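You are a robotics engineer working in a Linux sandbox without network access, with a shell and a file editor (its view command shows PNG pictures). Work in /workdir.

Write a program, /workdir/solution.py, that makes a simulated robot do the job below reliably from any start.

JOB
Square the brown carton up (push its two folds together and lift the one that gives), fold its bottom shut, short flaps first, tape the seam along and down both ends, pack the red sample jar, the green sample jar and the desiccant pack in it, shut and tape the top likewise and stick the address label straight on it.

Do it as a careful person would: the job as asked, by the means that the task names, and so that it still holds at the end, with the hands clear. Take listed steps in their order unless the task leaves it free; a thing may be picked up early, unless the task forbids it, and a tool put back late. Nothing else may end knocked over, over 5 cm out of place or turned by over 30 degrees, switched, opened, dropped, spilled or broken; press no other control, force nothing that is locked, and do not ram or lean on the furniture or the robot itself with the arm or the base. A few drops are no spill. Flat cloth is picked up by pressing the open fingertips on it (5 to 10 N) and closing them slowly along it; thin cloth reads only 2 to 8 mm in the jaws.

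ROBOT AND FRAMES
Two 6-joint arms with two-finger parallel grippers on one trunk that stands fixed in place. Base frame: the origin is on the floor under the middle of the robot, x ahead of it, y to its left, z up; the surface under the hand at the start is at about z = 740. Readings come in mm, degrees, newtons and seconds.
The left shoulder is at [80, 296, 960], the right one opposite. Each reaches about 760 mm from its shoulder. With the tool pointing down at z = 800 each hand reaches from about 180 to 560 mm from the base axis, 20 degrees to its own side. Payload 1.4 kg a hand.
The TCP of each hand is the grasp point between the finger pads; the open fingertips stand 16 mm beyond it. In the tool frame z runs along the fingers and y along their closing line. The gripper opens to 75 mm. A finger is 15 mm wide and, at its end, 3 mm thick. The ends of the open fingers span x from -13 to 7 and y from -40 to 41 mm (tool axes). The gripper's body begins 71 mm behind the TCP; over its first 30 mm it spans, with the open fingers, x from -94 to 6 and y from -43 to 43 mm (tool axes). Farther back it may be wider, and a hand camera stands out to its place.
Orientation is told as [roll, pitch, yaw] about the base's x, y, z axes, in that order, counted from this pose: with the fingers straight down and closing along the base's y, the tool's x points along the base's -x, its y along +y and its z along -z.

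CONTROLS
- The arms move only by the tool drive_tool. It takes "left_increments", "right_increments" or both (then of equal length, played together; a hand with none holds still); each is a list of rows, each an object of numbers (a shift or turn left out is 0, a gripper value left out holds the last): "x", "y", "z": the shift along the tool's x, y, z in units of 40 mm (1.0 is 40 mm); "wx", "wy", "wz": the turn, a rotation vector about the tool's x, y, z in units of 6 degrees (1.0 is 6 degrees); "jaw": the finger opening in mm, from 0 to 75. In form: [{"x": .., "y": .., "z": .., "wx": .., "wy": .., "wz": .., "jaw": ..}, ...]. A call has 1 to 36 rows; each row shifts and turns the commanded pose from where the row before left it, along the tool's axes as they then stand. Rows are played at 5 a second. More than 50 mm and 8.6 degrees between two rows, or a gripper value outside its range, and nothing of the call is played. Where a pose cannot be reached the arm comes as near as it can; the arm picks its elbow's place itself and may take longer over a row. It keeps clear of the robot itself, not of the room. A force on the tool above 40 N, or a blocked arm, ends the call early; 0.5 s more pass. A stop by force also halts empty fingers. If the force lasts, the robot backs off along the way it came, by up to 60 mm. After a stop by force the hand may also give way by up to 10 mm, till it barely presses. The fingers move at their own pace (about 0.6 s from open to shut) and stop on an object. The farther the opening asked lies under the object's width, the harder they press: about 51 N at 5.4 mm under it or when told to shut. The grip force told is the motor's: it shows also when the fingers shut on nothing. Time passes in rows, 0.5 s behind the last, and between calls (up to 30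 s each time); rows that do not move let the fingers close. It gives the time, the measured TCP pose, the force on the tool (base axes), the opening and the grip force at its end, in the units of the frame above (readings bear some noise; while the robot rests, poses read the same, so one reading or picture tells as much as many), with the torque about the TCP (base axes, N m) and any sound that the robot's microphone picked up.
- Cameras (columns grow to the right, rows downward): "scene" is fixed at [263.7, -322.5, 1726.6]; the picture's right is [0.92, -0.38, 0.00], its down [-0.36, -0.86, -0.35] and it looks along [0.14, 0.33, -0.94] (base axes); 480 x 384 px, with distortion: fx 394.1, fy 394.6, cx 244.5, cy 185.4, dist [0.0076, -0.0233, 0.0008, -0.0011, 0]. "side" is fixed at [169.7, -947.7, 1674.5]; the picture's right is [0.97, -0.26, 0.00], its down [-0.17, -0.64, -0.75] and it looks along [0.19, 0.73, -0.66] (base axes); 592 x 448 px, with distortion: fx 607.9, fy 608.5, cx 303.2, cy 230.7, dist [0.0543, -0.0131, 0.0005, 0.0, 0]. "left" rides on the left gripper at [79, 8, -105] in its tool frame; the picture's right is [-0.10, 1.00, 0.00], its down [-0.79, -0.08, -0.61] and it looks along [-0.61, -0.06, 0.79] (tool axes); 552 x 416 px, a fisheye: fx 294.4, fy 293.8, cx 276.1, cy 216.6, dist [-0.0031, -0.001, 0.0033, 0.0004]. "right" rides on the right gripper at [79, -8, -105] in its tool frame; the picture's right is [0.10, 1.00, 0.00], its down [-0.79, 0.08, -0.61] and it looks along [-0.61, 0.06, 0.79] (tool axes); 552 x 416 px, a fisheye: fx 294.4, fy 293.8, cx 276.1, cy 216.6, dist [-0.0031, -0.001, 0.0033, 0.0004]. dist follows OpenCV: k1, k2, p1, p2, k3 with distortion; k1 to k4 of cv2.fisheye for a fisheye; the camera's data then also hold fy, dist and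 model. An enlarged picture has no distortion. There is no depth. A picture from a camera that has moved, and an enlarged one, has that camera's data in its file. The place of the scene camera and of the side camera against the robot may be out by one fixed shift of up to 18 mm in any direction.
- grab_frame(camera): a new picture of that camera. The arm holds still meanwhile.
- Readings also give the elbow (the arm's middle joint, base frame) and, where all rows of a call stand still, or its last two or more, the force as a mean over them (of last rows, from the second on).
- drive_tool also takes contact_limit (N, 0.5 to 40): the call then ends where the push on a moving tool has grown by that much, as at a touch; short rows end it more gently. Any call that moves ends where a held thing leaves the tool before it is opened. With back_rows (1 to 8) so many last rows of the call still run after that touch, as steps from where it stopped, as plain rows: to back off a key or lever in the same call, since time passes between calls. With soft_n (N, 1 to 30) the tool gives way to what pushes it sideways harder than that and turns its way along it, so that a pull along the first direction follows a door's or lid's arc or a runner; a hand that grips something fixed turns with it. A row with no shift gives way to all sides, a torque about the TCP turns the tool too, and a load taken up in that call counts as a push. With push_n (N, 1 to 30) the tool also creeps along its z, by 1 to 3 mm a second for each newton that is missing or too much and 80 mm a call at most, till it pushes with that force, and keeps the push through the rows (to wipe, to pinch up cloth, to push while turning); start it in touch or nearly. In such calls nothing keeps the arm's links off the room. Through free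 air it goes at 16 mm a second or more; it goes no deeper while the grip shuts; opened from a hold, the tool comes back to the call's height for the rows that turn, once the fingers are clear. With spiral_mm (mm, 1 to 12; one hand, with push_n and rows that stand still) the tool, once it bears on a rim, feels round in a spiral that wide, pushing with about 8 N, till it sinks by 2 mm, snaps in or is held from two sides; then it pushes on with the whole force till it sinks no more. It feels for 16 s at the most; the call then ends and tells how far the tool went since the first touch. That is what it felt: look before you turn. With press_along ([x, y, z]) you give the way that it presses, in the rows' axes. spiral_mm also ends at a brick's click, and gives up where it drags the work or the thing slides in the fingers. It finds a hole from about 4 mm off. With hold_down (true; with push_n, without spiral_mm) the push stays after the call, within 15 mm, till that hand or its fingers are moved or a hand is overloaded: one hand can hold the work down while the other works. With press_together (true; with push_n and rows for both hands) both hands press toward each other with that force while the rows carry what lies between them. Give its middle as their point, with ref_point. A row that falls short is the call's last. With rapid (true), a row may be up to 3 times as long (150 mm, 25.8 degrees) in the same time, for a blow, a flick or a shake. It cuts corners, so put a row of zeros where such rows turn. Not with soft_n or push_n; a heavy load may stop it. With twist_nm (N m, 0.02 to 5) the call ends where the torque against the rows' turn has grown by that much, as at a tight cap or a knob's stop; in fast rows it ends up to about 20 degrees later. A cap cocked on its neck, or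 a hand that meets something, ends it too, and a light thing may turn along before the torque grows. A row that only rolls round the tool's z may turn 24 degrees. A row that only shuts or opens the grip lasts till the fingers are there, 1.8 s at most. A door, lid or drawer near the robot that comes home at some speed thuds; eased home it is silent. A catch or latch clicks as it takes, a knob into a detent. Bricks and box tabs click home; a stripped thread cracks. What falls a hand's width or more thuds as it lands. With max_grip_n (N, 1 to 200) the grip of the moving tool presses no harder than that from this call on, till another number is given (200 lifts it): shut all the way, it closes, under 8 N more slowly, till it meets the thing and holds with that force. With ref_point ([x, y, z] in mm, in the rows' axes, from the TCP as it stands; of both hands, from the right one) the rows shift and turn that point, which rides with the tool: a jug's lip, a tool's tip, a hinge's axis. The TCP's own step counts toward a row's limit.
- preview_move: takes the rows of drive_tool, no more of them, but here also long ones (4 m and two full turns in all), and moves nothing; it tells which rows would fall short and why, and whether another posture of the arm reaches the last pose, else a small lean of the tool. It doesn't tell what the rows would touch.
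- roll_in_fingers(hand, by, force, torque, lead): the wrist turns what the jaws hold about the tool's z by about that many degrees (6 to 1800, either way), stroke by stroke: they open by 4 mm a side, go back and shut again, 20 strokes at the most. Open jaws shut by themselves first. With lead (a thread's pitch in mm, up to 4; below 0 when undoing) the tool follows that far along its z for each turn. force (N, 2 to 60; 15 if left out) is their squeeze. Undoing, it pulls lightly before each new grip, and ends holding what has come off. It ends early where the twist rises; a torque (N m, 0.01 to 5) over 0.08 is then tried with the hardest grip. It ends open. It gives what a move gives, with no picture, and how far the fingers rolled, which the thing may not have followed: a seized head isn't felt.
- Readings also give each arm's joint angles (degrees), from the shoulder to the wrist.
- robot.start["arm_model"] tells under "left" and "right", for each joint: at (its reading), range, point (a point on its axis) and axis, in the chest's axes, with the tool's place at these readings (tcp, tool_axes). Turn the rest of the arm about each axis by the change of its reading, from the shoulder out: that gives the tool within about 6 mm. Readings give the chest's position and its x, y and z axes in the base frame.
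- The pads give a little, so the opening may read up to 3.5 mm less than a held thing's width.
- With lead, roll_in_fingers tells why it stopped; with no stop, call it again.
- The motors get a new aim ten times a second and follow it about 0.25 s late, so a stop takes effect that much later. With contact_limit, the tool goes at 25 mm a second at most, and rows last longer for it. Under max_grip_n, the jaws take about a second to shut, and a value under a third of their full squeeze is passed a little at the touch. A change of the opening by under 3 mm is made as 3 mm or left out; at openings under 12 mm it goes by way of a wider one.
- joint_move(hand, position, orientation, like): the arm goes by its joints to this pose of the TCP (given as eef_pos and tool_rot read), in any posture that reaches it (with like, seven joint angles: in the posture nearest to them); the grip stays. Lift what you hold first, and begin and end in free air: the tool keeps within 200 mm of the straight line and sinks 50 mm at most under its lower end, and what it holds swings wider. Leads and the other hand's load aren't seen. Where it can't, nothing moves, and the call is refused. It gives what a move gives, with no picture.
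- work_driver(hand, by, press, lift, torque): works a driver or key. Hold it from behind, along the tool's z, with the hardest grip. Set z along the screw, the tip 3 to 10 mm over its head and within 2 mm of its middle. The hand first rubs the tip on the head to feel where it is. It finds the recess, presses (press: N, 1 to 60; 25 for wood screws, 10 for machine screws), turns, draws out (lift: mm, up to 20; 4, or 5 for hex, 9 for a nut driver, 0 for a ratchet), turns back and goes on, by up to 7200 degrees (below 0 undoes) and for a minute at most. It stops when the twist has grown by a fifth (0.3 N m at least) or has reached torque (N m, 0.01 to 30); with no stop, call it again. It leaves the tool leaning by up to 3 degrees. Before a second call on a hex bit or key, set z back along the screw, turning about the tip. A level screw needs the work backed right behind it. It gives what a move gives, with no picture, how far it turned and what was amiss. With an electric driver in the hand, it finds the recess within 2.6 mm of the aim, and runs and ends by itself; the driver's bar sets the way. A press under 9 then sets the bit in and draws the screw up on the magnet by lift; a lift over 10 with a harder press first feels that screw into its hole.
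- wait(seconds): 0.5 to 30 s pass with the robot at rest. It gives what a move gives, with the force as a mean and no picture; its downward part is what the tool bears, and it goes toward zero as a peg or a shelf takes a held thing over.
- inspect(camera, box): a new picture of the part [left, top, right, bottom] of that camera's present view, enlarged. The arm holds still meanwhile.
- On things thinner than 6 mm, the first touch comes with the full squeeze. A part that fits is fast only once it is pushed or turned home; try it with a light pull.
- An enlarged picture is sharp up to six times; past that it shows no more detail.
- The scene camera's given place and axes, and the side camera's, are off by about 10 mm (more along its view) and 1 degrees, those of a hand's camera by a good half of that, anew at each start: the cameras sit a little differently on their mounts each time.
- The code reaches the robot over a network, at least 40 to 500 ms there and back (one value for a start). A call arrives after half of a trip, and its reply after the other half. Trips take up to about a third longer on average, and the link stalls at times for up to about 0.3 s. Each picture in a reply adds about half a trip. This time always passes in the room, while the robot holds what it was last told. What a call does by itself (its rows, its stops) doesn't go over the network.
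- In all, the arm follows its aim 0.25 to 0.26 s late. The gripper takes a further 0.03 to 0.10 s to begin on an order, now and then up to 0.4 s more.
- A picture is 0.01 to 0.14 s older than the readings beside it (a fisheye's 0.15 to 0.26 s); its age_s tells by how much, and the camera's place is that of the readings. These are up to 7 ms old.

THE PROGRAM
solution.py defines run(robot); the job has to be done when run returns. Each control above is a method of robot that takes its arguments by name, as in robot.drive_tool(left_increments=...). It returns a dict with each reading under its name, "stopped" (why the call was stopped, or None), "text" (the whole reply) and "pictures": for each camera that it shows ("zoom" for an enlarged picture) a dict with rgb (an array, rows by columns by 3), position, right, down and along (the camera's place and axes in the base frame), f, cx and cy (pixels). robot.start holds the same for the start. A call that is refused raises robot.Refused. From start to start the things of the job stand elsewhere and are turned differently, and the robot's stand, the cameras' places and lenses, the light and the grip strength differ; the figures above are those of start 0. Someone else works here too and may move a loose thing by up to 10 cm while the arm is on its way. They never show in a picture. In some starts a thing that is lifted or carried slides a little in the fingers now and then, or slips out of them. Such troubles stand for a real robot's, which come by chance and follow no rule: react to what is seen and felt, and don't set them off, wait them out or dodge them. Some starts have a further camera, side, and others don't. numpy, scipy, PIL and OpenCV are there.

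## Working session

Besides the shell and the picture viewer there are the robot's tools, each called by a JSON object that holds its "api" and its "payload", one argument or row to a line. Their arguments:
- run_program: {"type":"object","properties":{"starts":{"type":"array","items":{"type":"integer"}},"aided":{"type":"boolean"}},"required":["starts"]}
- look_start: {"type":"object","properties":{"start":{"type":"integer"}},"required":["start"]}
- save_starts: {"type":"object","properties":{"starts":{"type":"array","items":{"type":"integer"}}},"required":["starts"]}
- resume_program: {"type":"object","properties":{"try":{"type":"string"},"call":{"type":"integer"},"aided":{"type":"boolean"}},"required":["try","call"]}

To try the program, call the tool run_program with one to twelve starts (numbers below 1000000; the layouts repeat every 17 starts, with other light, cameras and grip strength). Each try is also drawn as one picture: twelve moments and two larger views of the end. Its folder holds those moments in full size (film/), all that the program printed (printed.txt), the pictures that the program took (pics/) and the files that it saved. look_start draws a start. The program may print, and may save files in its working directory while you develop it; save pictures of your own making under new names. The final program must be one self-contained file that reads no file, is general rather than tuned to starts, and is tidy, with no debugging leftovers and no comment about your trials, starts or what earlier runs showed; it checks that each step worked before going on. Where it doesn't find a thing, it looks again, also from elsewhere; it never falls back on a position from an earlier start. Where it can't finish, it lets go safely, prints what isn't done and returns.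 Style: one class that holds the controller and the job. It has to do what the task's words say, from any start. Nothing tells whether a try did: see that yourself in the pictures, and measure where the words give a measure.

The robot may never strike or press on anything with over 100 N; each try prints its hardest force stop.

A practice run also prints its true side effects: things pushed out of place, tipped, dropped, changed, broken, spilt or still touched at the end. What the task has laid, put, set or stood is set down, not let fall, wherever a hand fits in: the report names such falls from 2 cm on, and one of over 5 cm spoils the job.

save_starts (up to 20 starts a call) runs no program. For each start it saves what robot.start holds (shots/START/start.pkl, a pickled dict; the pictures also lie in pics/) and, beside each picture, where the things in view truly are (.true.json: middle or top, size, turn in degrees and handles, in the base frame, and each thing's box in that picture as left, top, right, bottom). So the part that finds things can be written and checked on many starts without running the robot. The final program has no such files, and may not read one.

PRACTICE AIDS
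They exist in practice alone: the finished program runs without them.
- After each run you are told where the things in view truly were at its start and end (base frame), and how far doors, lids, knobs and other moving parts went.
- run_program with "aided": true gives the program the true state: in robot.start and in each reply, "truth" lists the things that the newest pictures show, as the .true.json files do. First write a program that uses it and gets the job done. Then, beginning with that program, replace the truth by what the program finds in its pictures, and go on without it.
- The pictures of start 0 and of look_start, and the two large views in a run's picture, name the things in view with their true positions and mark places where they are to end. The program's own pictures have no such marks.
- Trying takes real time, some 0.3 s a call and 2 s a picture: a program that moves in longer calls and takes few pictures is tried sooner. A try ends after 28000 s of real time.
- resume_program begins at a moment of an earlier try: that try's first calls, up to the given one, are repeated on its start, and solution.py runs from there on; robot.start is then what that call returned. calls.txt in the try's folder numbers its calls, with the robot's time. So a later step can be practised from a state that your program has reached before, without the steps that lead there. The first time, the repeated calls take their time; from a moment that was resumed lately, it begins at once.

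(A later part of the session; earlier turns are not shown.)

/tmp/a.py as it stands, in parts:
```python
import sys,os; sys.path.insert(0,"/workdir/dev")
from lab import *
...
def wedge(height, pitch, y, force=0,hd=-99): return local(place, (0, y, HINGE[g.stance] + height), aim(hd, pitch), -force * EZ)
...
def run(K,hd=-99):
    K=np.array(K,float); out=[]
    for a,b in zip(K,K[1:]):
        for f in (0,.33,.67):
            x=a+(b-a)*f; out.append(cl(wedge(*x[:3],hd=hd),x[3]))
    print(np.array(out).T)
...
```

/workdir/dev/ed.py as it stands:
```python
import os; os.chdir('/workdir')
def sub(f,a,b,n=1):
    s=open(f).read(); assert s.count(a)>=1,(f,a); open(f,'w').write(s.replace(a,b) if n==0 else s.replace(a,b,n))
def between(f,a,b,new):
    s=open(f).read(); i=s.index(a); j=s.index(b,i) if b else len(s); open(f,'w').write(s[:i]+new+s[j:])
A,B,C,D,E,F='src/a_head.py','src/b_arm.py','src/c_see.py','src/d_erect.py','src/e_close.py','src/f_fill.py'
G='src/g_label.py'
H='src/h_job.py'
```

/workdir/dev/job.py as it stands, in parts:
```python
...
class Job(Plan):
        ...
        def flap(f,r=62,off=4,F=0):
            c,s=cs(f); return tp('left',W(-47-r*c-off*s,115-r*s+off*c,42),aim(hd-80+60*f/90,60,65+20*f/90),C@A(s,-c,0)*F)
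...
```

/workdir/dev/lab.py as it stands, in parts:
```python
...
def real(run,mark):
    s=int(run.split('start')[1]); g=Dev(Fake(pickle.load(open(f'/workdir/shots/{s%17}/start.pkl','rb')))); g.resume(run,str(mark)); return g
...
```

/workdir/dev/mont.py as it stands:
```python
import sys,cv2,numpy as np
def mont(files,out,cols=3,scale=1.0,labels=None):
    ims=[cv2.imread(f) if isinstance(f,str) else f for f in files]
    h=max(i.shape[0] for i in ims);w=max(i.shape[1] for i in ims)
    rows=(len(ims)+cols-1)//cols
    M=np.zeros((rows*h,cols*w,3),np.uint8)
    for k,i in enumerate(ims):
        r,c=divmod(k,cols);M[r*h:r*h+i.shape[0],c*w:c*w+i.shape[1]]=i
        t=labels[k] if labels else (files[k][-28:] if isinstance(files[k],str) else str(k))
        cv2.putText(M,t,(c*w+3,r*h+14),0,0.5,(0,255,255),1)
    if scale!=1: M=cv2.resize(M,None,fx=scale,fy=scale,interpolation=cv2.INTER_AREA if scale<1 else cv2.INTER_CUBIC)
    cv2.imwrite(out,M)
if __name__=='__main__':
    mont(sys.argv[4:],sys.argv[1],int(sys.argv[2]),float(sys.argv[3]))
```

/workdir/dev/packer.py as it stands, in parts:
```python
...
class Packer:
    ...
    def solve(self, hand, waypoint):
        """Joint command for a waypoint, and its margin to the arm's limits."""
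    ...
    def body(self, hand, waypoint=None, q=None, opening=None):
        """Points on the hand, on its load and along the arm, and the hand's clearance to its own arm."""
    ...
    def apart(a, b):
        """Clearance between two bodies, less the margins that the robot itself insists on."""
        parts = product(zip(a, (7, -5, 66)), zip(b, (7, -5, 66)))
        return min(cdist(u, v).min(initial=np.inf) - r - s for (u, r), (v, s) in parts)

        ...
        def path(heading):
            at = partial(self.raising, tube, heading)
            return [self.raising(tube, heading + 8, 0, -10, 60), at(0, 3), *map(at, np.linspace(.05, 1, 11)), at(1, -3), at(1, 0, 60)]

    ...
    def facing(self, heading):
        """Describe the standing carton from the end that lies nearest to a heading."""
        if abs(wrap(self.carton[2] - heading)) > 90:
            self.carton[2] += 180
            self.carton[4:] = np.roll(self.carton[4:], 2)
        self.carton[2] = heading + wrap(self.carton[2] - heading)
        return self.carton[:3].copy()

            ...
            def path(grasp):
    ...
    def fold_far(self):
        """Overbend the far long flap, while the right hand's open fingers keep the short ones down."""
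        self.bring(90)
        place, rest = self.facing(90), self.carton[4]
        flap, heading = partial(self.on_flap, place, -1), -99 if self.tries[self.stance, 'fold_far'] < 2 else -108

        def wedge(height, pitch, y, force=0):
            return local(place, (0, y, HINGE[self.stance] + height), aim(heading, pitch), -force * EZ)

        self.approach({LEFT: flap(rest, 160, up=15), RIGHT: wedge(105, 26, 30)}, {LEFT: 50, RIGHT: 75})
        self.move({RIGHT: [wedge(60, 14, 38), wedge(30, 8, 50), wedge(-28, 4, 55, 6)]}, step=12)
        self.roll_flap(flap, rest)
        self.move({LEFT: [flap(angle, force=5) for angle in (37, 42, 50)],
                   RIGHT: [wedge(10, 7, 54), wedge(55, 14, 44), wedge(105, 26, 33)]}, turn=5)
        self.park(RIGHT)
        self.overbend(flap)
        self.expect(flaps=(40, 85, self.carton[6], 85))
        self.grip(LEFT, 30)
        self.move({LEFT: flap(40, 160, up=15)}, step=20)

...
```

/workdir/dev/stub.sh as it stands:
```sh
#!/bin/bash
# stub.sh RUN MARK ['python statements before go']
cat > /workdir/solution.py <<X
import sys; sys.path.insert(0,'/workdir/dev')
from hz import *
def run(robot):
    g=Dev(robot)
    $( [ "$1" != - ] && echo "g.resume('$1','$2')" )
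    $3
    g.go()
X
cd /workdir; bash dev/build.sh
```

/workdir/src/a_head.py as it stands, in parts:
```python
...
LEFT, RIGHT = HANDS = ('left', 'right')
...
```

```bash
cd /workdir; cat > /tmp/b.py <<'E'
exec(open('/tmp/a.py').read().split("run([(-28")[0])
from functools import partial
for run_,mk_ in (('093_start18','140'),('092_start2','trouble166'),('093_start17',None),('093_start24',None),('093_start29',None)):
  if mk_ is None:
    L=open(f'/workdir/runs/{run_}/log.txt').read().split('\n'); ms=[l.split()[0][1:] for l in L if '-> fold_far' in l]
  else: ms=[mk_]
  for m in ms:
    g=real(run_,m); place=g.facing(90); flap=partial(g.on_flap,place,-1); out=[]
    for hd in (-90,-93,-96,-99):
        P={LEFT:[flap(0,160,up=15),flap(0,160,up=15),flap(0),flap(15,force=5),flap(30,force=5),flap(30,force=5),flap(38,force=5),flap(48,force=5)],RIGHT:[wedge(105,26,30,hd=hd),wedge(30,8,50,hd=hd),*[wedge(-28,4,57,6,hd=hd)]*3,wedge(10,6,57,hd=hd),wedge(55,14,44,hd=hd),wedge(105,26,33,hd=hd)]}
        ap=[round(g.apart(g.body(LEFT,q=g.solve(LEFT,a)[0],opening=50 if i<3 else 0),g.body(RIGHT,q=g.solve(RIGHT,b)[0],opening=75))) for i,(a,b) in enumerate(zip(P[LEFT],P[RIGHT]))]
        out.append((hd,ap,round(min(g.solve(RIGHT,w)[1] for w in P[RIGHT]))))
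    print(run_,m,place.round(),*out,sep='\n   ')
E
python3 /tmp/b.py
```

```text
[ 447.2 -196.6   88. ]
093_start18
   140
   [ 447. -197.   88.]
   (-90, [108, 70, 19, 24, 17, 41, 50, 72], 16)
   (-93, [110, 74, 21, 26, 21, 43, 52, 71], 16)
   (-96, [111, 78, 24, 29, 25, 46, 54, 69], 16)
   (-99, [112, 82, 28, 32, 30, 49, 53, 68], 16)
092_start2
   trouble166
   [ 489. -151.   91.]
   (-90, [105, 67, 19, 22, 12, 37, 46, 69], 9)
   (-93, [107, 71, 20, 23, 16, 39, 49, 68], 9)
   (-96, [108, 75, 23, 26, 20, 42, 50, 66], 8)
   (-99, [109, 79, 26, 29, 25, 45, 49, 65], 8)
093_start17
   129
   [ 444. -168.   88.]
   (-90, [107, 69, 18, 24, 15, 38, 48, 70], 20)
   (-93, [108, 73, 20, 25, 18, 40, 50, 69], 20)
   (-96, [110, 77, 23, 27, 23, 43, 51, 67], 20)
   (-99, [110, 80, 27, 31, 28, 46, 51, 65], 20)
093_start17
   359
   [ 462. -166.   92.]
   (-90, [113, 75, 24, 29, 22, 45, 56, 75], 36)
   (-93, [114, 79, 27, 31, 26, 47, 58, 74], 36)
   (-96, [115, 83, 30, 34, 31, 49, 59, 72], 35)
   (-99, [116, 86, 34, 38, 36, 52, 58, 71], 35)
093_start24
   158
   [ 443. -231.   88.]
   (-90, [107, 69, 17, 23, 18, 40, 48, 72], 18)
   (-93, [108, 72, 19, 25, 21, 43, 50, 71], 17)
   (-96, [109, 76, 22, 27, 25, 46, 52, 70], 17)
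   (-99, [110, 80, 26, 31, 30, 48, 52, 68], 17)
093_start24
   399
   [ 460. -225.   92.]
   (-90, [111, 73, 22, 28, 24, 46, 55, 77], 33)
   (-93, [113, 77, 24, 30, 28, 50, 57, 76], 33)
   (-96, [114, 81, 27, 33, 32, 52, 58, 74], 33)
   (-99, [114, 85, 31, 37, 37, 54, 58, 73], 33)
093_start29
   205
   [ 446. -231.   87.]
   (-90, [109, 71, 19, 25, 19, 42, 50, 74], 19)
   (-93, [110, 74, 21, 26, 23, 45, 52, 73], 19)
   (-96, [111, 79, 24, 29, 27, 47, 54, 71], 19)
   (-99, [112, 82, 28, 32, 31, 50, 54, 70], 19)
093_start29
   436
   [ 461. -222.   91.]
   (-90, [115, 77, 26, 31, 27, 50, 59, 80], 35)
   (-93, [117, 81, 28, 34, 31, 53, 61, 79], 35)
   (-96, [117, 85, 31, 37, 36, 55, 62, 77], 35)
   (-99, [118, 88, 35, 41, 40, 57, 62, 76], 35)
```

```bash
cd /workdir; grep -h -B3 "TROUBLE.*fold_far\|FAILED.*fold_far" runs/0[6-9]*/log.txt | grep "SHORT\|STOP\|TROUBLE\|FAILED" | cut -c1-260; grep -l "TROUBLE.*fold_far\|FAILED.*fold_far" runs/0[6-9]*/log.txt; grep -n "def wedge" -A8 dev/src_088/e_close.py; echo; grep -h "robot's body\|other arm" runs/0[6-9]*/log.txt | cut -c1-220 | sort | uniq -c
```

```text
#166 TROUBLE the right hand cannot reach [ 439. -151.  997.] fold_far:1327 move:387
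#177 TROUBLE the right hand cannot reach [ 451. -149. 1046.] fold_far:1326 approach:556 transit:504
#188 TROUBLE the right hand cannot reach [ 451. -148. 1046.] fold_far:1326 approach:556 transit:504
#198 TROUBLE the right hand cannot reach [ 451. -148. 1046.] fold_far:1326 approach:556 transit:504
#208 TROUBLE the right hand cannot reach [ 451. -148. 1046.] fold_far:1326 approach:556 transit:504
#218 TROUBLE the right hand cannot reach [ 451. -148. 1046.] fold_far:1326 approach:556 transit:504
runs/092_start2/log.txt
107:        def wedge(height, pitch, y, force=0):
108-            return local(place, (0, y, HINGE[self.stance] + height), aim(-90, pitch), -force * EZ)
109-
110-        self.approach({LEFT: flap(rest, 160, up=15), RIGHT: wedge(110, 20, 30)}, {LEFT: 50, RIGHT: 75})
111-        self.move({RIGHT: [wedge(60, 8, 45), wedge(30, 4, 55), wedge(-28, 4, 55, 6)]}, step=12)
112-        self.roll_flap(flap, rest)
113-        self.move({LEFT: [flap(angle, force=5) for angle in (37, 42, 50)],
114-                   RIGHT: [wedge(10, 6, 55), wedge(55, 10, 50), wedge(110, 20, 35)]}, turn=5)
115-        self.park(RIGHT)

      1 #107 SHORT left hand out of reach, approached as far as the arm can: row 14 (row 14: the arm would meet the other arm; short by 38.0 mm and 5.0 degrees)
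      1 #110 SHORT left hand out of reach, approached as far as the arm can: row 2 (row 2: the arm would meet the other arm; short by 3.0 mm and 0.0 degrees)
      1 #113 SHORT left hand out of reach, approached as far as the arm can: row 1 (row 1: the arm would meet the other arm; short by 9.0 mm and 0.0 degrees)
      1 #116 SHORT left hand out of reach, approached as far as the arm can: row 1 (row 1: the arm would meet the other arm; short by 9.0 mm and 0.0 degrees)
      1 #119 SHORT left hand out of reach, approached as far as the arm can: row 1 (row 1: the arm would meet the other arm; short by 9.0 mm and 0.0 degrees)
      1 #122 SHORT left hand out of reach, approached as far as the arm can: row 1 (row 1: the arm would meet the other arm; short by 9.0 mm and 0.0 degrees)
      1 #308 SHORT right hand out of reach, approached as far as the arm can: row 29 (row 29: the arm would meet the other arm; short by 20.0 mm and 2.0 degrees)
      1 #322 SHORT right hand out of reach, approached as far as the arm can: row 28 (row 28: the arm would meet the other arm; short by 18.0 mm and 2.0 degrees)
      1 #335 SHORT right hand out of reach, approached as far as the arm can: row 29 (row 29: the arm would meet the other arm; short by 12.0 mm and 1.0 degrees)
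      1 #348 SHORT right hand out of reach, approached as far as the arm can: row 28 (row 28: the arm would meet the other arm; short by 9.0 mm and 4.0 degrees)
      1 #485 SHORT right hand out of reach, approached as far as the arm can: row 7 (row 7: the arm would meet the robot's body; short by 3.0 mm and 0.0 degrees)
      1 #544 SHORT right hand out of reach, approached as far as the arm can: row 8 (row 8: the arm would meet the robot's body; short by 6.0 mm and 0.0 degrees)
```

```bash
cd /workdir; grep -H "other arm" runs/0[6-9]*/log.txt | cut -c1-60; grep -h -A1 "#308 SHORT\|#322 SHORT\|#335 SHORT\|#348 SHORT" runs/089*/log.txt | cut -c1-200
```

```text
runs/089_start1/log.txt:#308 SHORT right hand out of reach, 
runs/089_start1/log.txt:#322 SHORT right hand out of reach, 
runs/089_start1/log.txt:#335 SHORT right hand out of reach, 
runs/089_start1/log.txt:#348 SHORT right hand out of reach, 
runs/090_start12/log.txt:#107 SHORT left hand out of reach, 
runs/090_start12/log.txt:#110 SHORT left hand out of reach, 
runs/090_start12/log.txt:#113 SHORT left hand out of reach, 
runs/090_start12/log.txt:#116 SHORT left hand out of reach, 
runs/090_start12/log.txt:#119 SHORT left hand out of reach, 
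runs/090_start12/log.txt:#122 SHORT left hand out of reach, 
#308 SHORT right hand out of reach, approached as far as the arm can: row 29 (row 29: the arm would meet the other arm; short by 20.0 mm and 2.0 degrees)
#308 TROUBLE a move fell short pack:1653 carry:1584 transit:513 play:363 drive:347
--
#322 SHORT right hand out of reach, approached as far as the arm can: row 28 (row 28: the arm would meet the other arm; short by 18.0 mm and 2.0 degrees)
#322 TROUBLE a move fell short pack:1653 carry:1584 transit:513 play:363 drive:347
--
#335 SHORT right hand out of reach, approached as far as the arm can: row 29 (row 29: the arm would meet the other arm; short by 12.0 mm and 1.0 degrees)
#335 TROUBLE a move fell short pack:1653 carry:1584 transit:513 play:363 drive:347
--
#348 SHORT right hand out of reach, approached as far as the arm can: row 28 (row 28: the arm would meet the other arm; short by 9.0 mm and 4.0 degrees)
#348 TROUBLE a move fell short pack:1653 carry:1584 transit:513 play:363 drive:347
```

```bash
cd /workdir; for r in runs/089* runs/090* runs/091* runs/092* runs/093*; do echo -n "$(basename $r): "; grep -A3 -- "-> fold_far" $r/log.txt | grep " seen \|TROUBLE\|STOP" | sed 's/.*seen //; s/|.*z=/z=/' | cut -c1-70| tr '\n' ';'; echo; done; grep -h "jammed" runs/0[89]*/log.txt | cut -c1-150; ls dev
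```

```text
089_start0: [ 453 -172   87   92   40   82   -2   88] z=871 tilt=90;[ 464 -134  145   92   31   82   39   88] z=871 tilt=90;[ 468 -171   91   86   39   88    0   88] z=792 tilt=90?;[ 457 -139  145   91   31   85   39   90] z=792 tilt=90?;
089_start1: [ 452 -205   89   94   40   82   -2   88] z=871 tilt=90;[ 461 -134  145   92   31   73   40   93] z=871 tilt=90?;
089_start2: [ 453 -160   89   94   40   80   -2   84] z=869 tilt=89;[ 458 -139  145   93   30   98   42   93] z=871 tilt=90?;
089_start3: [ 455 -239   89   94   40   82   -3   88] z=871 tilt=90;[ 459 -137  144   92   31   82   40   93] z=871 tilt=90;[ 465 -233   92   90   40   75    0   85] z=792 tilt=90?;[ 459 -139  144   89   34   82   40   90] z=792 tilt=90?;
089_start4: [ 457 -217   88   93   41   82    0   84] z=871 tilt=90;[ 462 -135  144   92   40   80   40   90] z=871 tilt=90?;[ 470 -214   90   89   40   85    2   88] z=792 tilt=90?;[ 461 -138  144   90   37   85   40   92] z=792 tilt=90?;
089_start5: [ 458 -204   88   93   40   82    1   88] z=871 tilt=90;[ 461 -138  145   93   31   90   38   90] z=871 tilt=90?;[ 469 -205   91   88   40   88    2   85] z=792 tilt=90?;[ 461 -139  144   90   32   90   39   85] z=792 tilt=90?;
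090_start10: 
090_start12: 
090_start13: 
090_start2: 
090_start6: 
090_start7: [ 449 -234   88   93   41   82   -2   88] z=871 tilt=90;[ 456 -152  145   92   41   27   41   36] z=871 tilt=90?;[ 461 -237   91   90   41   85   -1   92] z=792 tilt=90?;[ 458 -155  145   89   38   85   39   92] z=792 tilt=90?;
090_start8: [ 454 -181   89   94   41   82   -2   88] z=871 tilt=90;[ 457 -134  144   92   40   82   39   92] z=871 tilt=90?;[ 471 -186   91   90   40   78   -2   90] z=792 tilt=90?;[ 458 -138  144   90   38   82   40   92] z=792 tilt=90?;
090_start9: [ 456 -236   90   93   41   82    0   84] z=871 tilt=90;[ 457 -134  145   92   41   80   40   90] z=871 tilt=90?;[ 463 -240   91   88   41   88   -3   90] z=792 tilt=90?;[ 453 -141  144   90   33   88   39   92] z=792 tilt=90?;
091_start7: 
092_start10: 
092_start11: [ 454 -172   89   92   40   82   -2   88] z=871 tilt=90;[ 461 -132  144   92   32   80   38   88] z=871 tilt=90?;[ 461 -169   91   89   40   88   -4   90] z=792 tilt=90?;[ 462 -137  144   91   32   85   39   92] z=792 tilt=90?;
092_start12: 
092_start13: [ 455 -164   87   94   40   82    0   98] z=871 tilt=90;[ 458 -131  144   91   39   82   41   98] z=871 tilt=90?;[ 456 -166   90   87   40   85    1   90] z=792 tilt=90?;[ 458 -139  144   89   32   85   40   90] z=792 tilt=90?;
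092_start14: [ 454 -160   88   93   40   82   -3   85] z=871 tilt=90;[ 461 -137  145   93   31   80   39   88] z=871 tilt=90?;[ 468 -168   90   88   40   90   -3   87] z=792 tilt=90?;[ 462 -143  144   90   32   85   40   92] z=792 tilt=90?;
092_start15: [ 450 -161   90   93   40   82   -2   88] z=871 tilt=90;[ 455 -137  144   93   31   88   40   93] z=871 tilt=90?;[ 459 -173   91   88   39   88   -2   88] z=792 tilt=90?;[ 452 -140  144   90   32   88   39   90] z=792 tilt=90?;
092_start16: [ 452 -208   89   93   39   82   -1   88] z=871 tilt=90;[ 455 -140  144   92   31   85   41   90] z=871 tilt=90;[ 458 -200   92   88   40   85    0   87] z=792 tilt=90?;[ 453 -142  143   91   31   85   39   90] z=792 tilt=90?;
092_start2: #166 TROUBLE the right hand cannot reach [ 439. -151.  997.] fold_far:;#177 TROUBLE the right hand cannot reach [ 451. -149. 1046.] fold_far:;#188 TROUBLE the right hand cannot reach [ 451. -148. 1046.] fold_far:;#198 TROUBLE the right hand cannot reach [ 451. -148. 1046.] fold_far:;#208 TROUBLE the right hand cannot reach [ 451. -148. 1046.] fold_far:;#218 TROUBLE the right hand cannot reach [ 451. -148. 1046.] fold_far:;
092_start6: [ 455 -218   88   93   39   82   -1   88] z=871 tilt=90;[ 460 -138  144   92   30   80   39   85] z=871 tilt=90?;[ 466 -211   91   88   39   85   -1   88] z=792 tilt=90?;[ 456 -142  144   90   32   82   39   92] z=792 tilt=90?;
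093_start17: [ 453 -175   89   93   39   82   -1   85] z=871 tilt=90;[ 458 -136  145   93   33   75   40   90] z=871 tilt=90;[ 469 -173   92   89   41   88    0   90] z=792 tilt=90?;[ 457 -140  144   91   32   85   40   88] z=792 tilt=90?;
093_start18: [ 530 -123  -39   76   88   48   -6  108] z=852 tilt=0?;#158 TROUBLE no free way for the left hand fold_near:1343 bring:1269 a;
093_start19: 
093_start20: [ 458 -229   91   93   41   82   -4   88] z=871 tilt=90;[ 457 -136  144   92   31   82   40   90] z=871 tilt=90;[ 465 -234   91   89   40   85   -3   83] z=792 tilt=90?;[ 456 -141  143   90   37   88   42   85] z=792 tilt=90?;
093_start21: [ 455 -216   88   94   40   82   -1   88] z=871 tilt=90;[ 458 -131  144   91   30   82   41   88] z=871 tilt=90;[ 467 -214   91   87   40   90    0   88] z=792 tilt=90?;[ 462 -136  145   88   31   90   40   83] z=792 tilt=90?;
093_start22: [ 446 -203   86   93   40   82    0   88] z=871 tilt=90;[ 459 -131  144   92   31   80   39   90] z=871 tilt=90?;[ 461 -205   91   87   40   88   -1   90] z=792 tilt=90?;[ 463 -137  144   90   32   85   40   92] z=792 tilt=90?;
093_start24: [ 451 -236   88   94   39   82    0   88] z=871 tilt=90;[ 456 -160  144   92   30   95   39   92] z=871 tilt=90?;[ 462 -230   91   89   40   85   -1   90] z=792 tilt=90?;[ 455 -159  145   89   38   85   40   90] z=792 tilt=90?;
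093_start27: [ 449 -174   89   94   40   82    0   88] z=871 tilt=90;[ 459 -131  145   93   32   80   38   90] z=871 tilt=90?;[ 464 -176   90   89   41   75    0   87] z=792 tilt=90?;[ 461 -133  146   90   32   80   38   95] z=792 tilt=90?;
093_start29: [ 451 -236   87   93   40   82    1   88] z=871 tilt=90;[ 457 -135  144   93   40   83   41   93] z=871 tilt=90;[ 467 -227   90   87   40   88    0   90] z=792 tilt=90?;[ 459 -143  144   91   31   85   40   92] z=792 tilt=90?;
__pycache__
build.sh
col.py
dry.py
dryall.sh
ed.py
fake.py
full.py
go.sh
guns.pkl
hz.py
job.py
kin.py
lab.py
layouts.pkl
lg.sh
look.py
mont.py
ov.py
packer.py
pairs.pkl
plan.py
remeasure.py
rig.py
see.py
show.sh
src_088
stub.sh
vis.py
```

```bash
cd /workdir; python3 - <<'E'
import sys; sys.path.insert(0,'/workdir/dev')
from ed import *
sub(E,"-99 if self.tries[self.stance, 'fold_far'] < 2 else -108","-92 if self.tries[self.stance, 'fold_far'] < 2 else -102")
sub(E,"wedge(30, 8, 50), wedge(-28, 4, 55, 6)]","wedge(30, 8, 50), wedge(-28, 4, 57, 6)]")
sub(E,"for angle in (37, 42, 50)],\n                   RIGHT: [wedge(10, 7, 54), wedge(55, 14, 44), wedge(105, 26, 33)]}","for angle in (29, 29, 36, 48)],\n                   RIGHT: [wedge(-18, 4, 57), wedge(12, 7, 56), wedge(55, 14, 46), wedge(105, 26, 33)]}")
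E
cat >> /tmp/a.py <<'E'
print(); run([(-28,4,57,35),(-18,4,57,29),(12,7,56,29),(55,14,46,36),(105,26,33,48)],-92)
E
python3 /tmp/a.py | tail -2; bash dev/stub.sh 093_start19 111 "g.most=0; g.loud=3; g.pr=260; g.until=lambda g,n: n=='stand_up'"; ls runs/093_start19/pics | head -8
```

```text
[[ 5  5  6  7  5  7 16 31 45 55 62 65]
 [ 5  5  5  6  5  9  8 11 15 20 27 36]]
000_left.json
000_left.png
000_right.json
000_right.png
000_scene.json
000_scene.png
000_side.json
000_side.png
```

{"api": "resume_program", "payload": {
  "try": "093_start19",
  "call": 111,
  "aided": true
}}

```text
start 19: the program ran to its end; ended at 280 s after 40 calls; force stops 0; side effects: none; picture: runs/095_start19/film.png
truly, at the start (base frame, mm): brown carton middle [500.0, -211.0, 742.0], turned -73.0 degrees; red sample jar middle [569.0, 140.0, 760.0], turned 179.0 degrees; brown carton inside top [458.0, -224.0, 823.0], turned -73.0 degrees; green sample jar middle [451.0, 72.0, 760.0], turned 68.0 degrees; desiccant pack middle [564.0, 8.0, 752.0], turned 129.0 degrees; address label middle [703.0, 62.0, 815.0], turned -123.0 degrees; brown carton left bottom flap middle [407.0, -203.0, 748.0], turned to 0.0 degrees (shut 90.0, open 0.0); brown carton front bottom flap middle [413.0, -238.0, 742.0], turned to 0.0 degrees (shut 90.0, open 0.0); brown carton left wall middle [490.0, -178.0, 748.0], turned to 2.0 degrees (shut 90.0, open 0.0); brown carton back bottom flap middle [459.0, -391.0, 751.0], turned to 0.0 degrees (shut 90.0, open 0.0); brown carton left top flap middle [574.0, -153.0, 748.0], turned to 0.0 degrees (shut 90.0, open 0.0); brown carton front top flap middle [588.0, -185.0, 742.0], turned to 0.0 degrees (shut 90.0, open 0.0); brown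 carton back wall middle [547.0, -365.0, 751.0], turned to 178.0 degrees (shut 90.0, open 0.0); brown carton right bottom flap middle [473.0, -423.0, 745.0], turned to -0.0 degrees (shut 90.0, open 0.0); brown carton right wall middle [557.0, -398.0, 745.0], turned to 2.0 degrees (shut 90.0, open 0.0); brown carton back top flap middle [634.0, -338.0, 751.0], turned to 0.0 degrees (shut 90.0, open 0.0)
truly, at the end (base frame, mm): brown carton middle [484.0, -157.0, 742.0], turned -101.0 degrees; red sample jar middle [569.0, 140.0, 760.0], turned 179.0 degrees; brown carton inside top [441.0, -148.0, 824.0], turned -101.0 degrees; green sample jar middle [411.0, 154.0, 760.0], turned 69.0 degrees; desiccant pack middle [508.0, 230.0, 752.0], turned -122.0 degrees; address label middle [703.0, 62.0, 815.0], turned -123.0 degrees; brown carton back bottom flap middle [394.0, -147.0, 906.0], turned to 0.0 degrees (shut 90.0, open 0.0); brown carton back wall middle [483.0, -165.0, 905.0], turned to 93.1 degrees (shut 90.0, open 0.0); brown carton right bottom flap middle [375.0, -259.0, 824.0], turned to 0.0 degrees (shut 90.0, open 0.0); brown carton left wall middle [507.0, -46.0, 824.0], turned to 86.9 degrees (shut 90.0, open 0.0); brown carton left bottom flap middle [433.0, -67.0, 822.0], turned to 58.6 degrees (shut 90.0, open 0.0); brown carton right wall middle [461.0, -276.0, 824.0], turned to 86.9 degrees (shut 90.0, open 0.0)
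truly, parts that move: brown carton left bottom flap turns from 90 (shut) to 0 (open) degrees: 0 at the start, 0 to 112.8 on the way, 58.6 at the end; brown carton front bottom flap turns from 90 (shut) to 0 (open) degrees: 0 at the start, -0.5 to 0.2 on the way, -0.5 at the end; brown carton left wall turns from 90 (shut) to 0 (open) degrees: 2 at the start, 2 to 102.6 on the way, 86.9 at the end; brown carton back bottom flap turns from 90 (shut) to 0 (open) degrees: 0 at the start, 0 to 0 on the way, 0 at the end; brown carton left top flap turns from 90 (shut) to 0 (open) degrees: 0 at the start, 0 to 0 on the way, 0 at the end; brown carton front top flap turns from 90 (shut) to 0 (open) degrees: 0 at the start, 0 to 0.2 on the way, 0.2 at the end; brown carton back wall turns from 90 (shut) to 0 (open) degrees: 178 at the start, 77.4 to 178 on the way, 93.1 at the end; brown carton right bottom flap turns from 90 (shut) to 0 (open) degrees: -0 at the start, -0 to -0 on the way, 0 at the end
```

```bash
cd /workdir; cut -c1-180 runs/095_start19/log.txt | head -40; python3 dev/mont.py /tmp/m.png 3 0.8 $(ls runs/095_start19/pics/*zoom.png | tail -n +2 | head -6)
```

```text
#114 seen [ 480 -216  -11   39    6    0    0    5] | [ 480.6 -215.8 -100.5] z=794 tilt=0?
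#114 t=0 -> lock_tube
#120 lock_tube:1176 rw=38 [ 480.6 -215.8 -100.5] z=794 tilt=0
#120 lock_tube:1176 l tip=[497.8 -20.5 752.1] e=[ 0.8 -0.4  7.9] er=[-0.5 -0.5 -0.3] F=[ 0.4 -0.2  0.6] w=0.0
#120 lock_tube:1176 r tip=[ 431.3 -371.   844.8] e=[0.3 1.1 1.9] er=[ 0.2 -0.8 -0.2] F=[-3.4  1.7  0. ] w=74.9
#123 lock_tube:1177 rw=42 [ 480.6 -212.8 -100.5] z=798 tilt=0
#123 lock_tube:1177 l tip=[487.  -33.4 743.4] e=[-6.7  2.3 -0.5] er=[ 0.1  1.1 -0.3] F=[-3.2  5.2  3.7] w=0.0
#123 lock_tube:1177 r tip=[ 435.5 -330.4  841.6] e=[-1.   9.6 -1.6] er=[2.6 0.7 0. ] F=[ 2.7 -2.8 -0.8] w=74.9
#126 lock_tube:1178 rw=88 [ 491.6 -156.7 -100.5] z=834 tilt=5
#126 lock_tube:1178 l tip=[483.9 -37.6 743.2] e=[-9.7 -1.8 -0.6] er=[ 0.1  1.4 -0.6] F=[-0.3  2.8  4.1] w=0.0
#126 lock_tube:1178 r tip=[ 455.1 -238.   900.7] e=[ 1.1  8.8 -0.4] er=[2.8 0.3 0.3] F=[ 3.1 -3.2 -0.3] w=74.9
#129 lock_tube:1180 rw=90 [ 491.6 -161.7 -100.5] z=824 tilt=0
#129 lock_tube:1180 l tip=[483.9 -37.6 743.2] e=[-9.7 -1.9 -0.6] er=[ 0.1  1.4 -0.6] F=[-2.4  3.   3.5] w=0.0
#129 lock_tube:1180 r tip=[ 455.7 -244.6  885.5] e=[ 1.6  2.9 -0.2] er=[ 0.1 -0.1  0.2] F=[ 0.4 -1.6  3.1] w=74.9
#132 lock_tube:1180 rw=90 [ 491.6 -161.2 -100.5] z=824 tilt=0
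#132 lock_tube:1180 l tip=[483.9 -37.6 743.2] e=[-9.7 -1.9 -0.6] er=[ 0.1  1.4 -0.6] F=[-1.7  2.9  2.4] w=0.0
#132 lock_tube:1180 r tip=[ 455.4 -243.7  888.3] e=[1.2 3.9 2.5] er=[ 0.4 -0.4  0.1] F=[-1.1 -1.2 22.1] w=74.9
#135 lock_tube:1189 rw=90 [ 491.6 -161.2 -100.5] z=824 tilt=0
#135 lock_tube:1189 l tip=[496.9  -3.  806. ] e=[-3.2 -0.1 -7.8] er=[0.6 0.5 0.4] F=[ 2.1 -0.6 -1.5] w=0.0
#139 lock_tube:1191 lbf=113 rw=90 [ 491.6 -161.2 -100.5] z=824 tilt=0
#139 lock_tube:1191 l tip=[ 474.8 -107.3  795.8] e=[ 7.7  1.2 13.3] er=[-1.6 -1.4  0.7] F=[-4.1  2.9  1.5] w=0.0
#142 lock_tube:1193 lbf=59 rw=90 [ 492.1 -161.2 -100.5] z=824 tilt=0
#142 lock_tube:1193 l tip=[400.   -2.5 775.2] e=[-3.4  0.6 -6.7] er=[0.8 0.9 0.3] F=[-3.2 -0.1 -0.6] w=0.0
#145 lock_tube:1194 lbf=59 rw=87 [ 492.1 -159.7 -100.5] z=824 tilt=0
#145 lock_tube:1194 r tip=[ 443.9 -290.6  952.4] e=[ 4.   1.  -5.3] er=[-0.4  0.8  0.1] F=[1.7 0.  0.4] w=74.9
#151 seen [ 492 -161  -10   88    0   55    1    1] | lbf=59 rw=87 [ 492.1 -159.7 -100.5] z=824 tilt=0
#151 t=280 -> stand_up
halted
== end call 151 t=279.7
```

View /tmp/m.png

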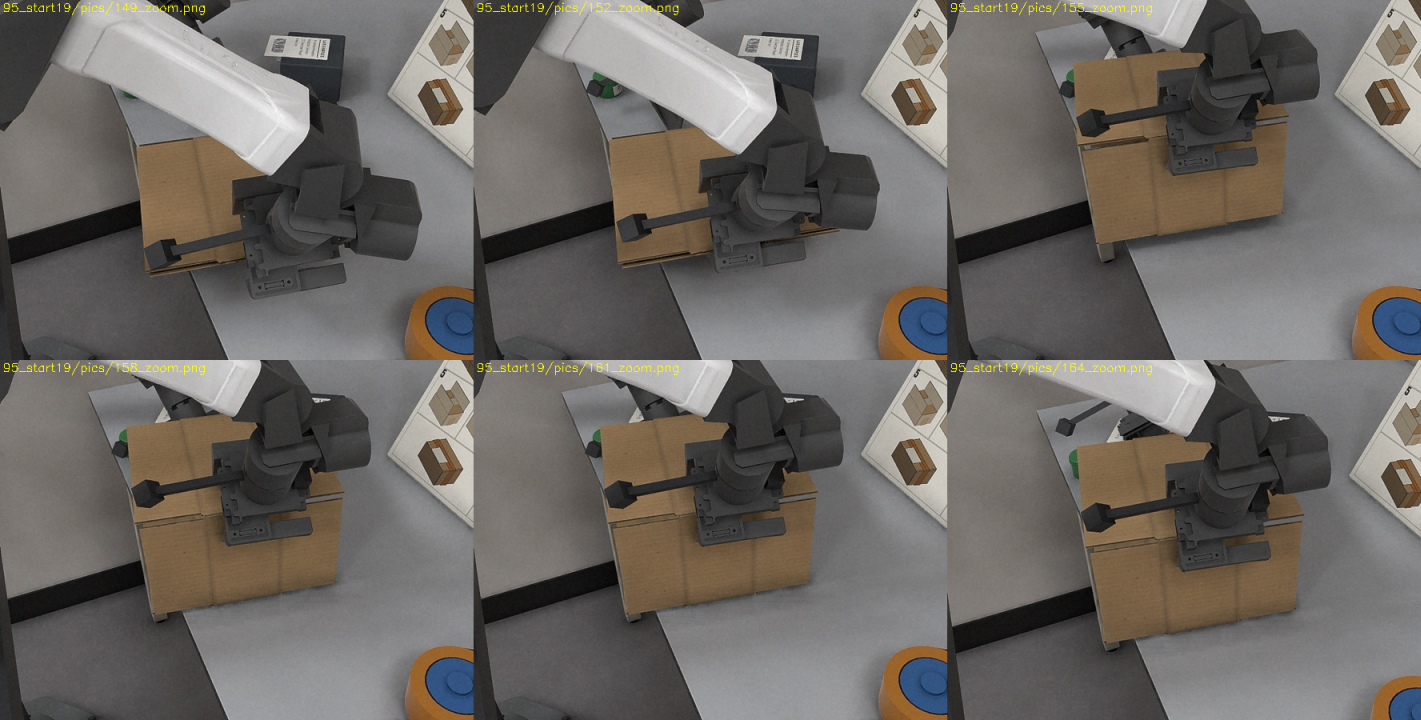

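```bash
cd /workdir; for r in runs/092* runs/093* runs/095*; do python3 - $r <<'E'
import sys,re
L=open(sys.argv[1]+'/log.txt').read().split('\n'); out=[]
for i,l in enumerate(L):
    if '-> lock_tube' in l:
        seen=L[i-1].split('seen')[1].split(']')[0]
        R=[x for x in L[i+1:i+40] if 'lock_tube' in x and ' r tip' in x][1:5]
        f=lambda x:(re.search(r'e=\[(.*?)\]',x).group(1).split()[1:],re.search(r'F=\[(.*?)\]',x).group(1).split()[1:])
        print(sys.argv[1][5:],seen[:20],' | '.join(' '.join(a)+' F '+' '.join(b) for a,b in map(f,R)))
E
done
```

```text
092_start10  [ 432 -197    2   3 -9. 2.5 F -7.4 2.1 | 12.5 23.3 F -0.9 6.8 | 16.2 39.5 F -2.7 16.8 | -96.8 -63.5 F -10.8 5.7
092_start10  [ 432 -186    2   2 11. -0.1 F -2.6 -1.9 | -5.9 8.6 F -8.2 4.4 | -8. 19.7 F -11.6 12.5 | 0. 0. F -1.9 1.7
092_start10  [ 407 -120   -7   3 7.8 4.8 F -0.5 -0.1 | -33.7 -7.8 F -13.4 6.2 | -39.6 0.7 F -13.9 13.3 | -1.3 1.7 F 0.4 1.
092_start10  [420 -85 -11  39    0. 0. F -0.1 0.5
092_start10  [421 -78 -11  39    
092_start10  [421 -78 -11  39    
092_start11  [ 448 -180    0   3 10. -1. F -4.3 -0.5 | 8.2 -0.6 F -3.6 0.2 | 2.1 -3. F -1.6 2.3 | 1.2 -1.9 F -0.7 21.3
092_start12  [ 434 -176    0   3 -19.3 1.3 F -10.6 3.8 | 15.2 26.3 F -3. 8.6 | 3.9 -2.4 F -1.6 3.3 | -3.1 -1.4 F -4.7 22.
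092_start12  [ 441 -111   -8   7 6.2 3.6 F -1. -1.1 | 7. 1.2 F -2.2 -0.3 | 2.1 -1.5 F -0.9 4.5 | -1.7 0. F -3.9 21.3
092_start13  [ 453 -234    0   3 9.6 1.5 F -4.1 -1.3 | 3.4 3.3 F -4. 1.7 | -0.4 -0.7 F -3.6 3.5 | 0.3 -0.5 F -2.6 22.1
092_start14  [ 454 -134    0   3 6.4 5.3 F -2. 0.3 | 5.7 0.8 F -1.7 0.3 | -0.8 0.2 F -2. 3.2 | 0.4 1.3 F -1.4 21.9
092_start15  [ 456 -184   -6   3 9. 1.3 F -3.2 -1. | 8.1 -1.9 F -2.3 -0.1 | 3.9 -1.8 F -2.6 4.2 | 7.5 0.8 F -0.2 22.7
092_start16  [ 453 -184   -1   3 9.1 2.4 F -2.4 0.6 | 7.5 1. F -1.9 0.8 | 2. -2. F -1.9 3.1 | 1.6 -1.2 F -2.2 21.3
092_start2  [ 453 -181    2   3 10.5 -0.8 F -2.8 -1. | 7.2 -1.1 F -2.5 -0.2 | 3.1 1.4 F -2.6 4.6 | 2.5 4.2 F -3.1 24.9
092_start6  [ 449 -153   -1   3 8. 5.5 F -1.3 0.9 | 7. 0.6 F -2.1 -0.7 | 2.4 -0. F -0.8 3.8 | 2.7 1.8 F -1.8 22.8
093_start17  [ 451 -198   -1   3 9.8 -1. F -2.2 -0.9 | 8.3 1.1 F -3.1 1.1 | 1.9 -4. F -1.3 1.1 | 2.9 -4.7 F -1.7 19.7
093_start18  [ 454 -181    1   3 10.2 -1.2 F -2.8 -1.7 | -4.3 8.7 F -7.2 4.7 | -5.3 5.2 F -5.9 4.7 | -6. 2.3 F -5.5 24.9
093_start19  [ 481 -216  -11   3 9.1 -0.7 F -4.3 -1.6 | -16.1 7.1 F -10.6 4.9 | -15.3 18.2 F -10.7 9.4 | -34. -1.1 F -15.4 25.4
093_start19  [ 483 -148  -18   3 6.6 2.4 F -3.3 -0.5 | 7. 4.8 F -1.3 -1.7 | 1.7 1.1 F -1.9 5.1 | -2. 3.1 F -1.8 24.6
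093_start20  [ 433 -251   -7   4 9.9 -0.3 F -3.2 -1. | 5. 0.4 F -2.5 0.6 | 1.1 -0.2 F -2. 4.1 | 2.3 0.8 F -0.9 21.5
093_start21  [ 448 -175   -2   3 9.2 -0.2 F -0.1 -1.2 | 6.4 0.4 F -3.5 0.4 | 1.6 -1.9 F -2.1 2.3 | 2.7 -0.7 F -2.1 22.
093_start22  [ 456 -177   -1   3 9.1 1. F -2.7 -0.9 | 6. 1.6 F -2.4 0.9 | 0.1 -1. F -1. 1.8 | -1.4 -0.2 F -3.1 19.9
093_start24  [ 445 -213   -1   3 11.6 -0.2 F -3.4 -1. | 6.6 -0. F -3. 0. | 3.3 -0. F -1.7 3.8 | 5.7 2.6 F -1.6 22.8
093_start27  [ 431 -199    0   3 9.9 0.5 F -2.9 -0.3 | 6.7 0.7 F -2.7 0.4 | 0.7 -3.2 F -0.9 1.4 | -1.2 -3.4 F -3.8 21.3
093_start29  [ 438 -184    1   3 9.5 -0.4 F -2. 0.1 | 5.9 1.8 F -2.6 0.4 | -0.9 -2. F -2. 1.2 | -3. -1.8 F -3. 22.6
095_start19  [ 480 -216  -11   3 9.6 -1.6 F -2.8 -0.8 | 8.8 -0.4 F -3.2 -0.3 | 2.9 -0.2 F -1.6 3.1 | 3.9 2.5 F -1.2 22.1
```

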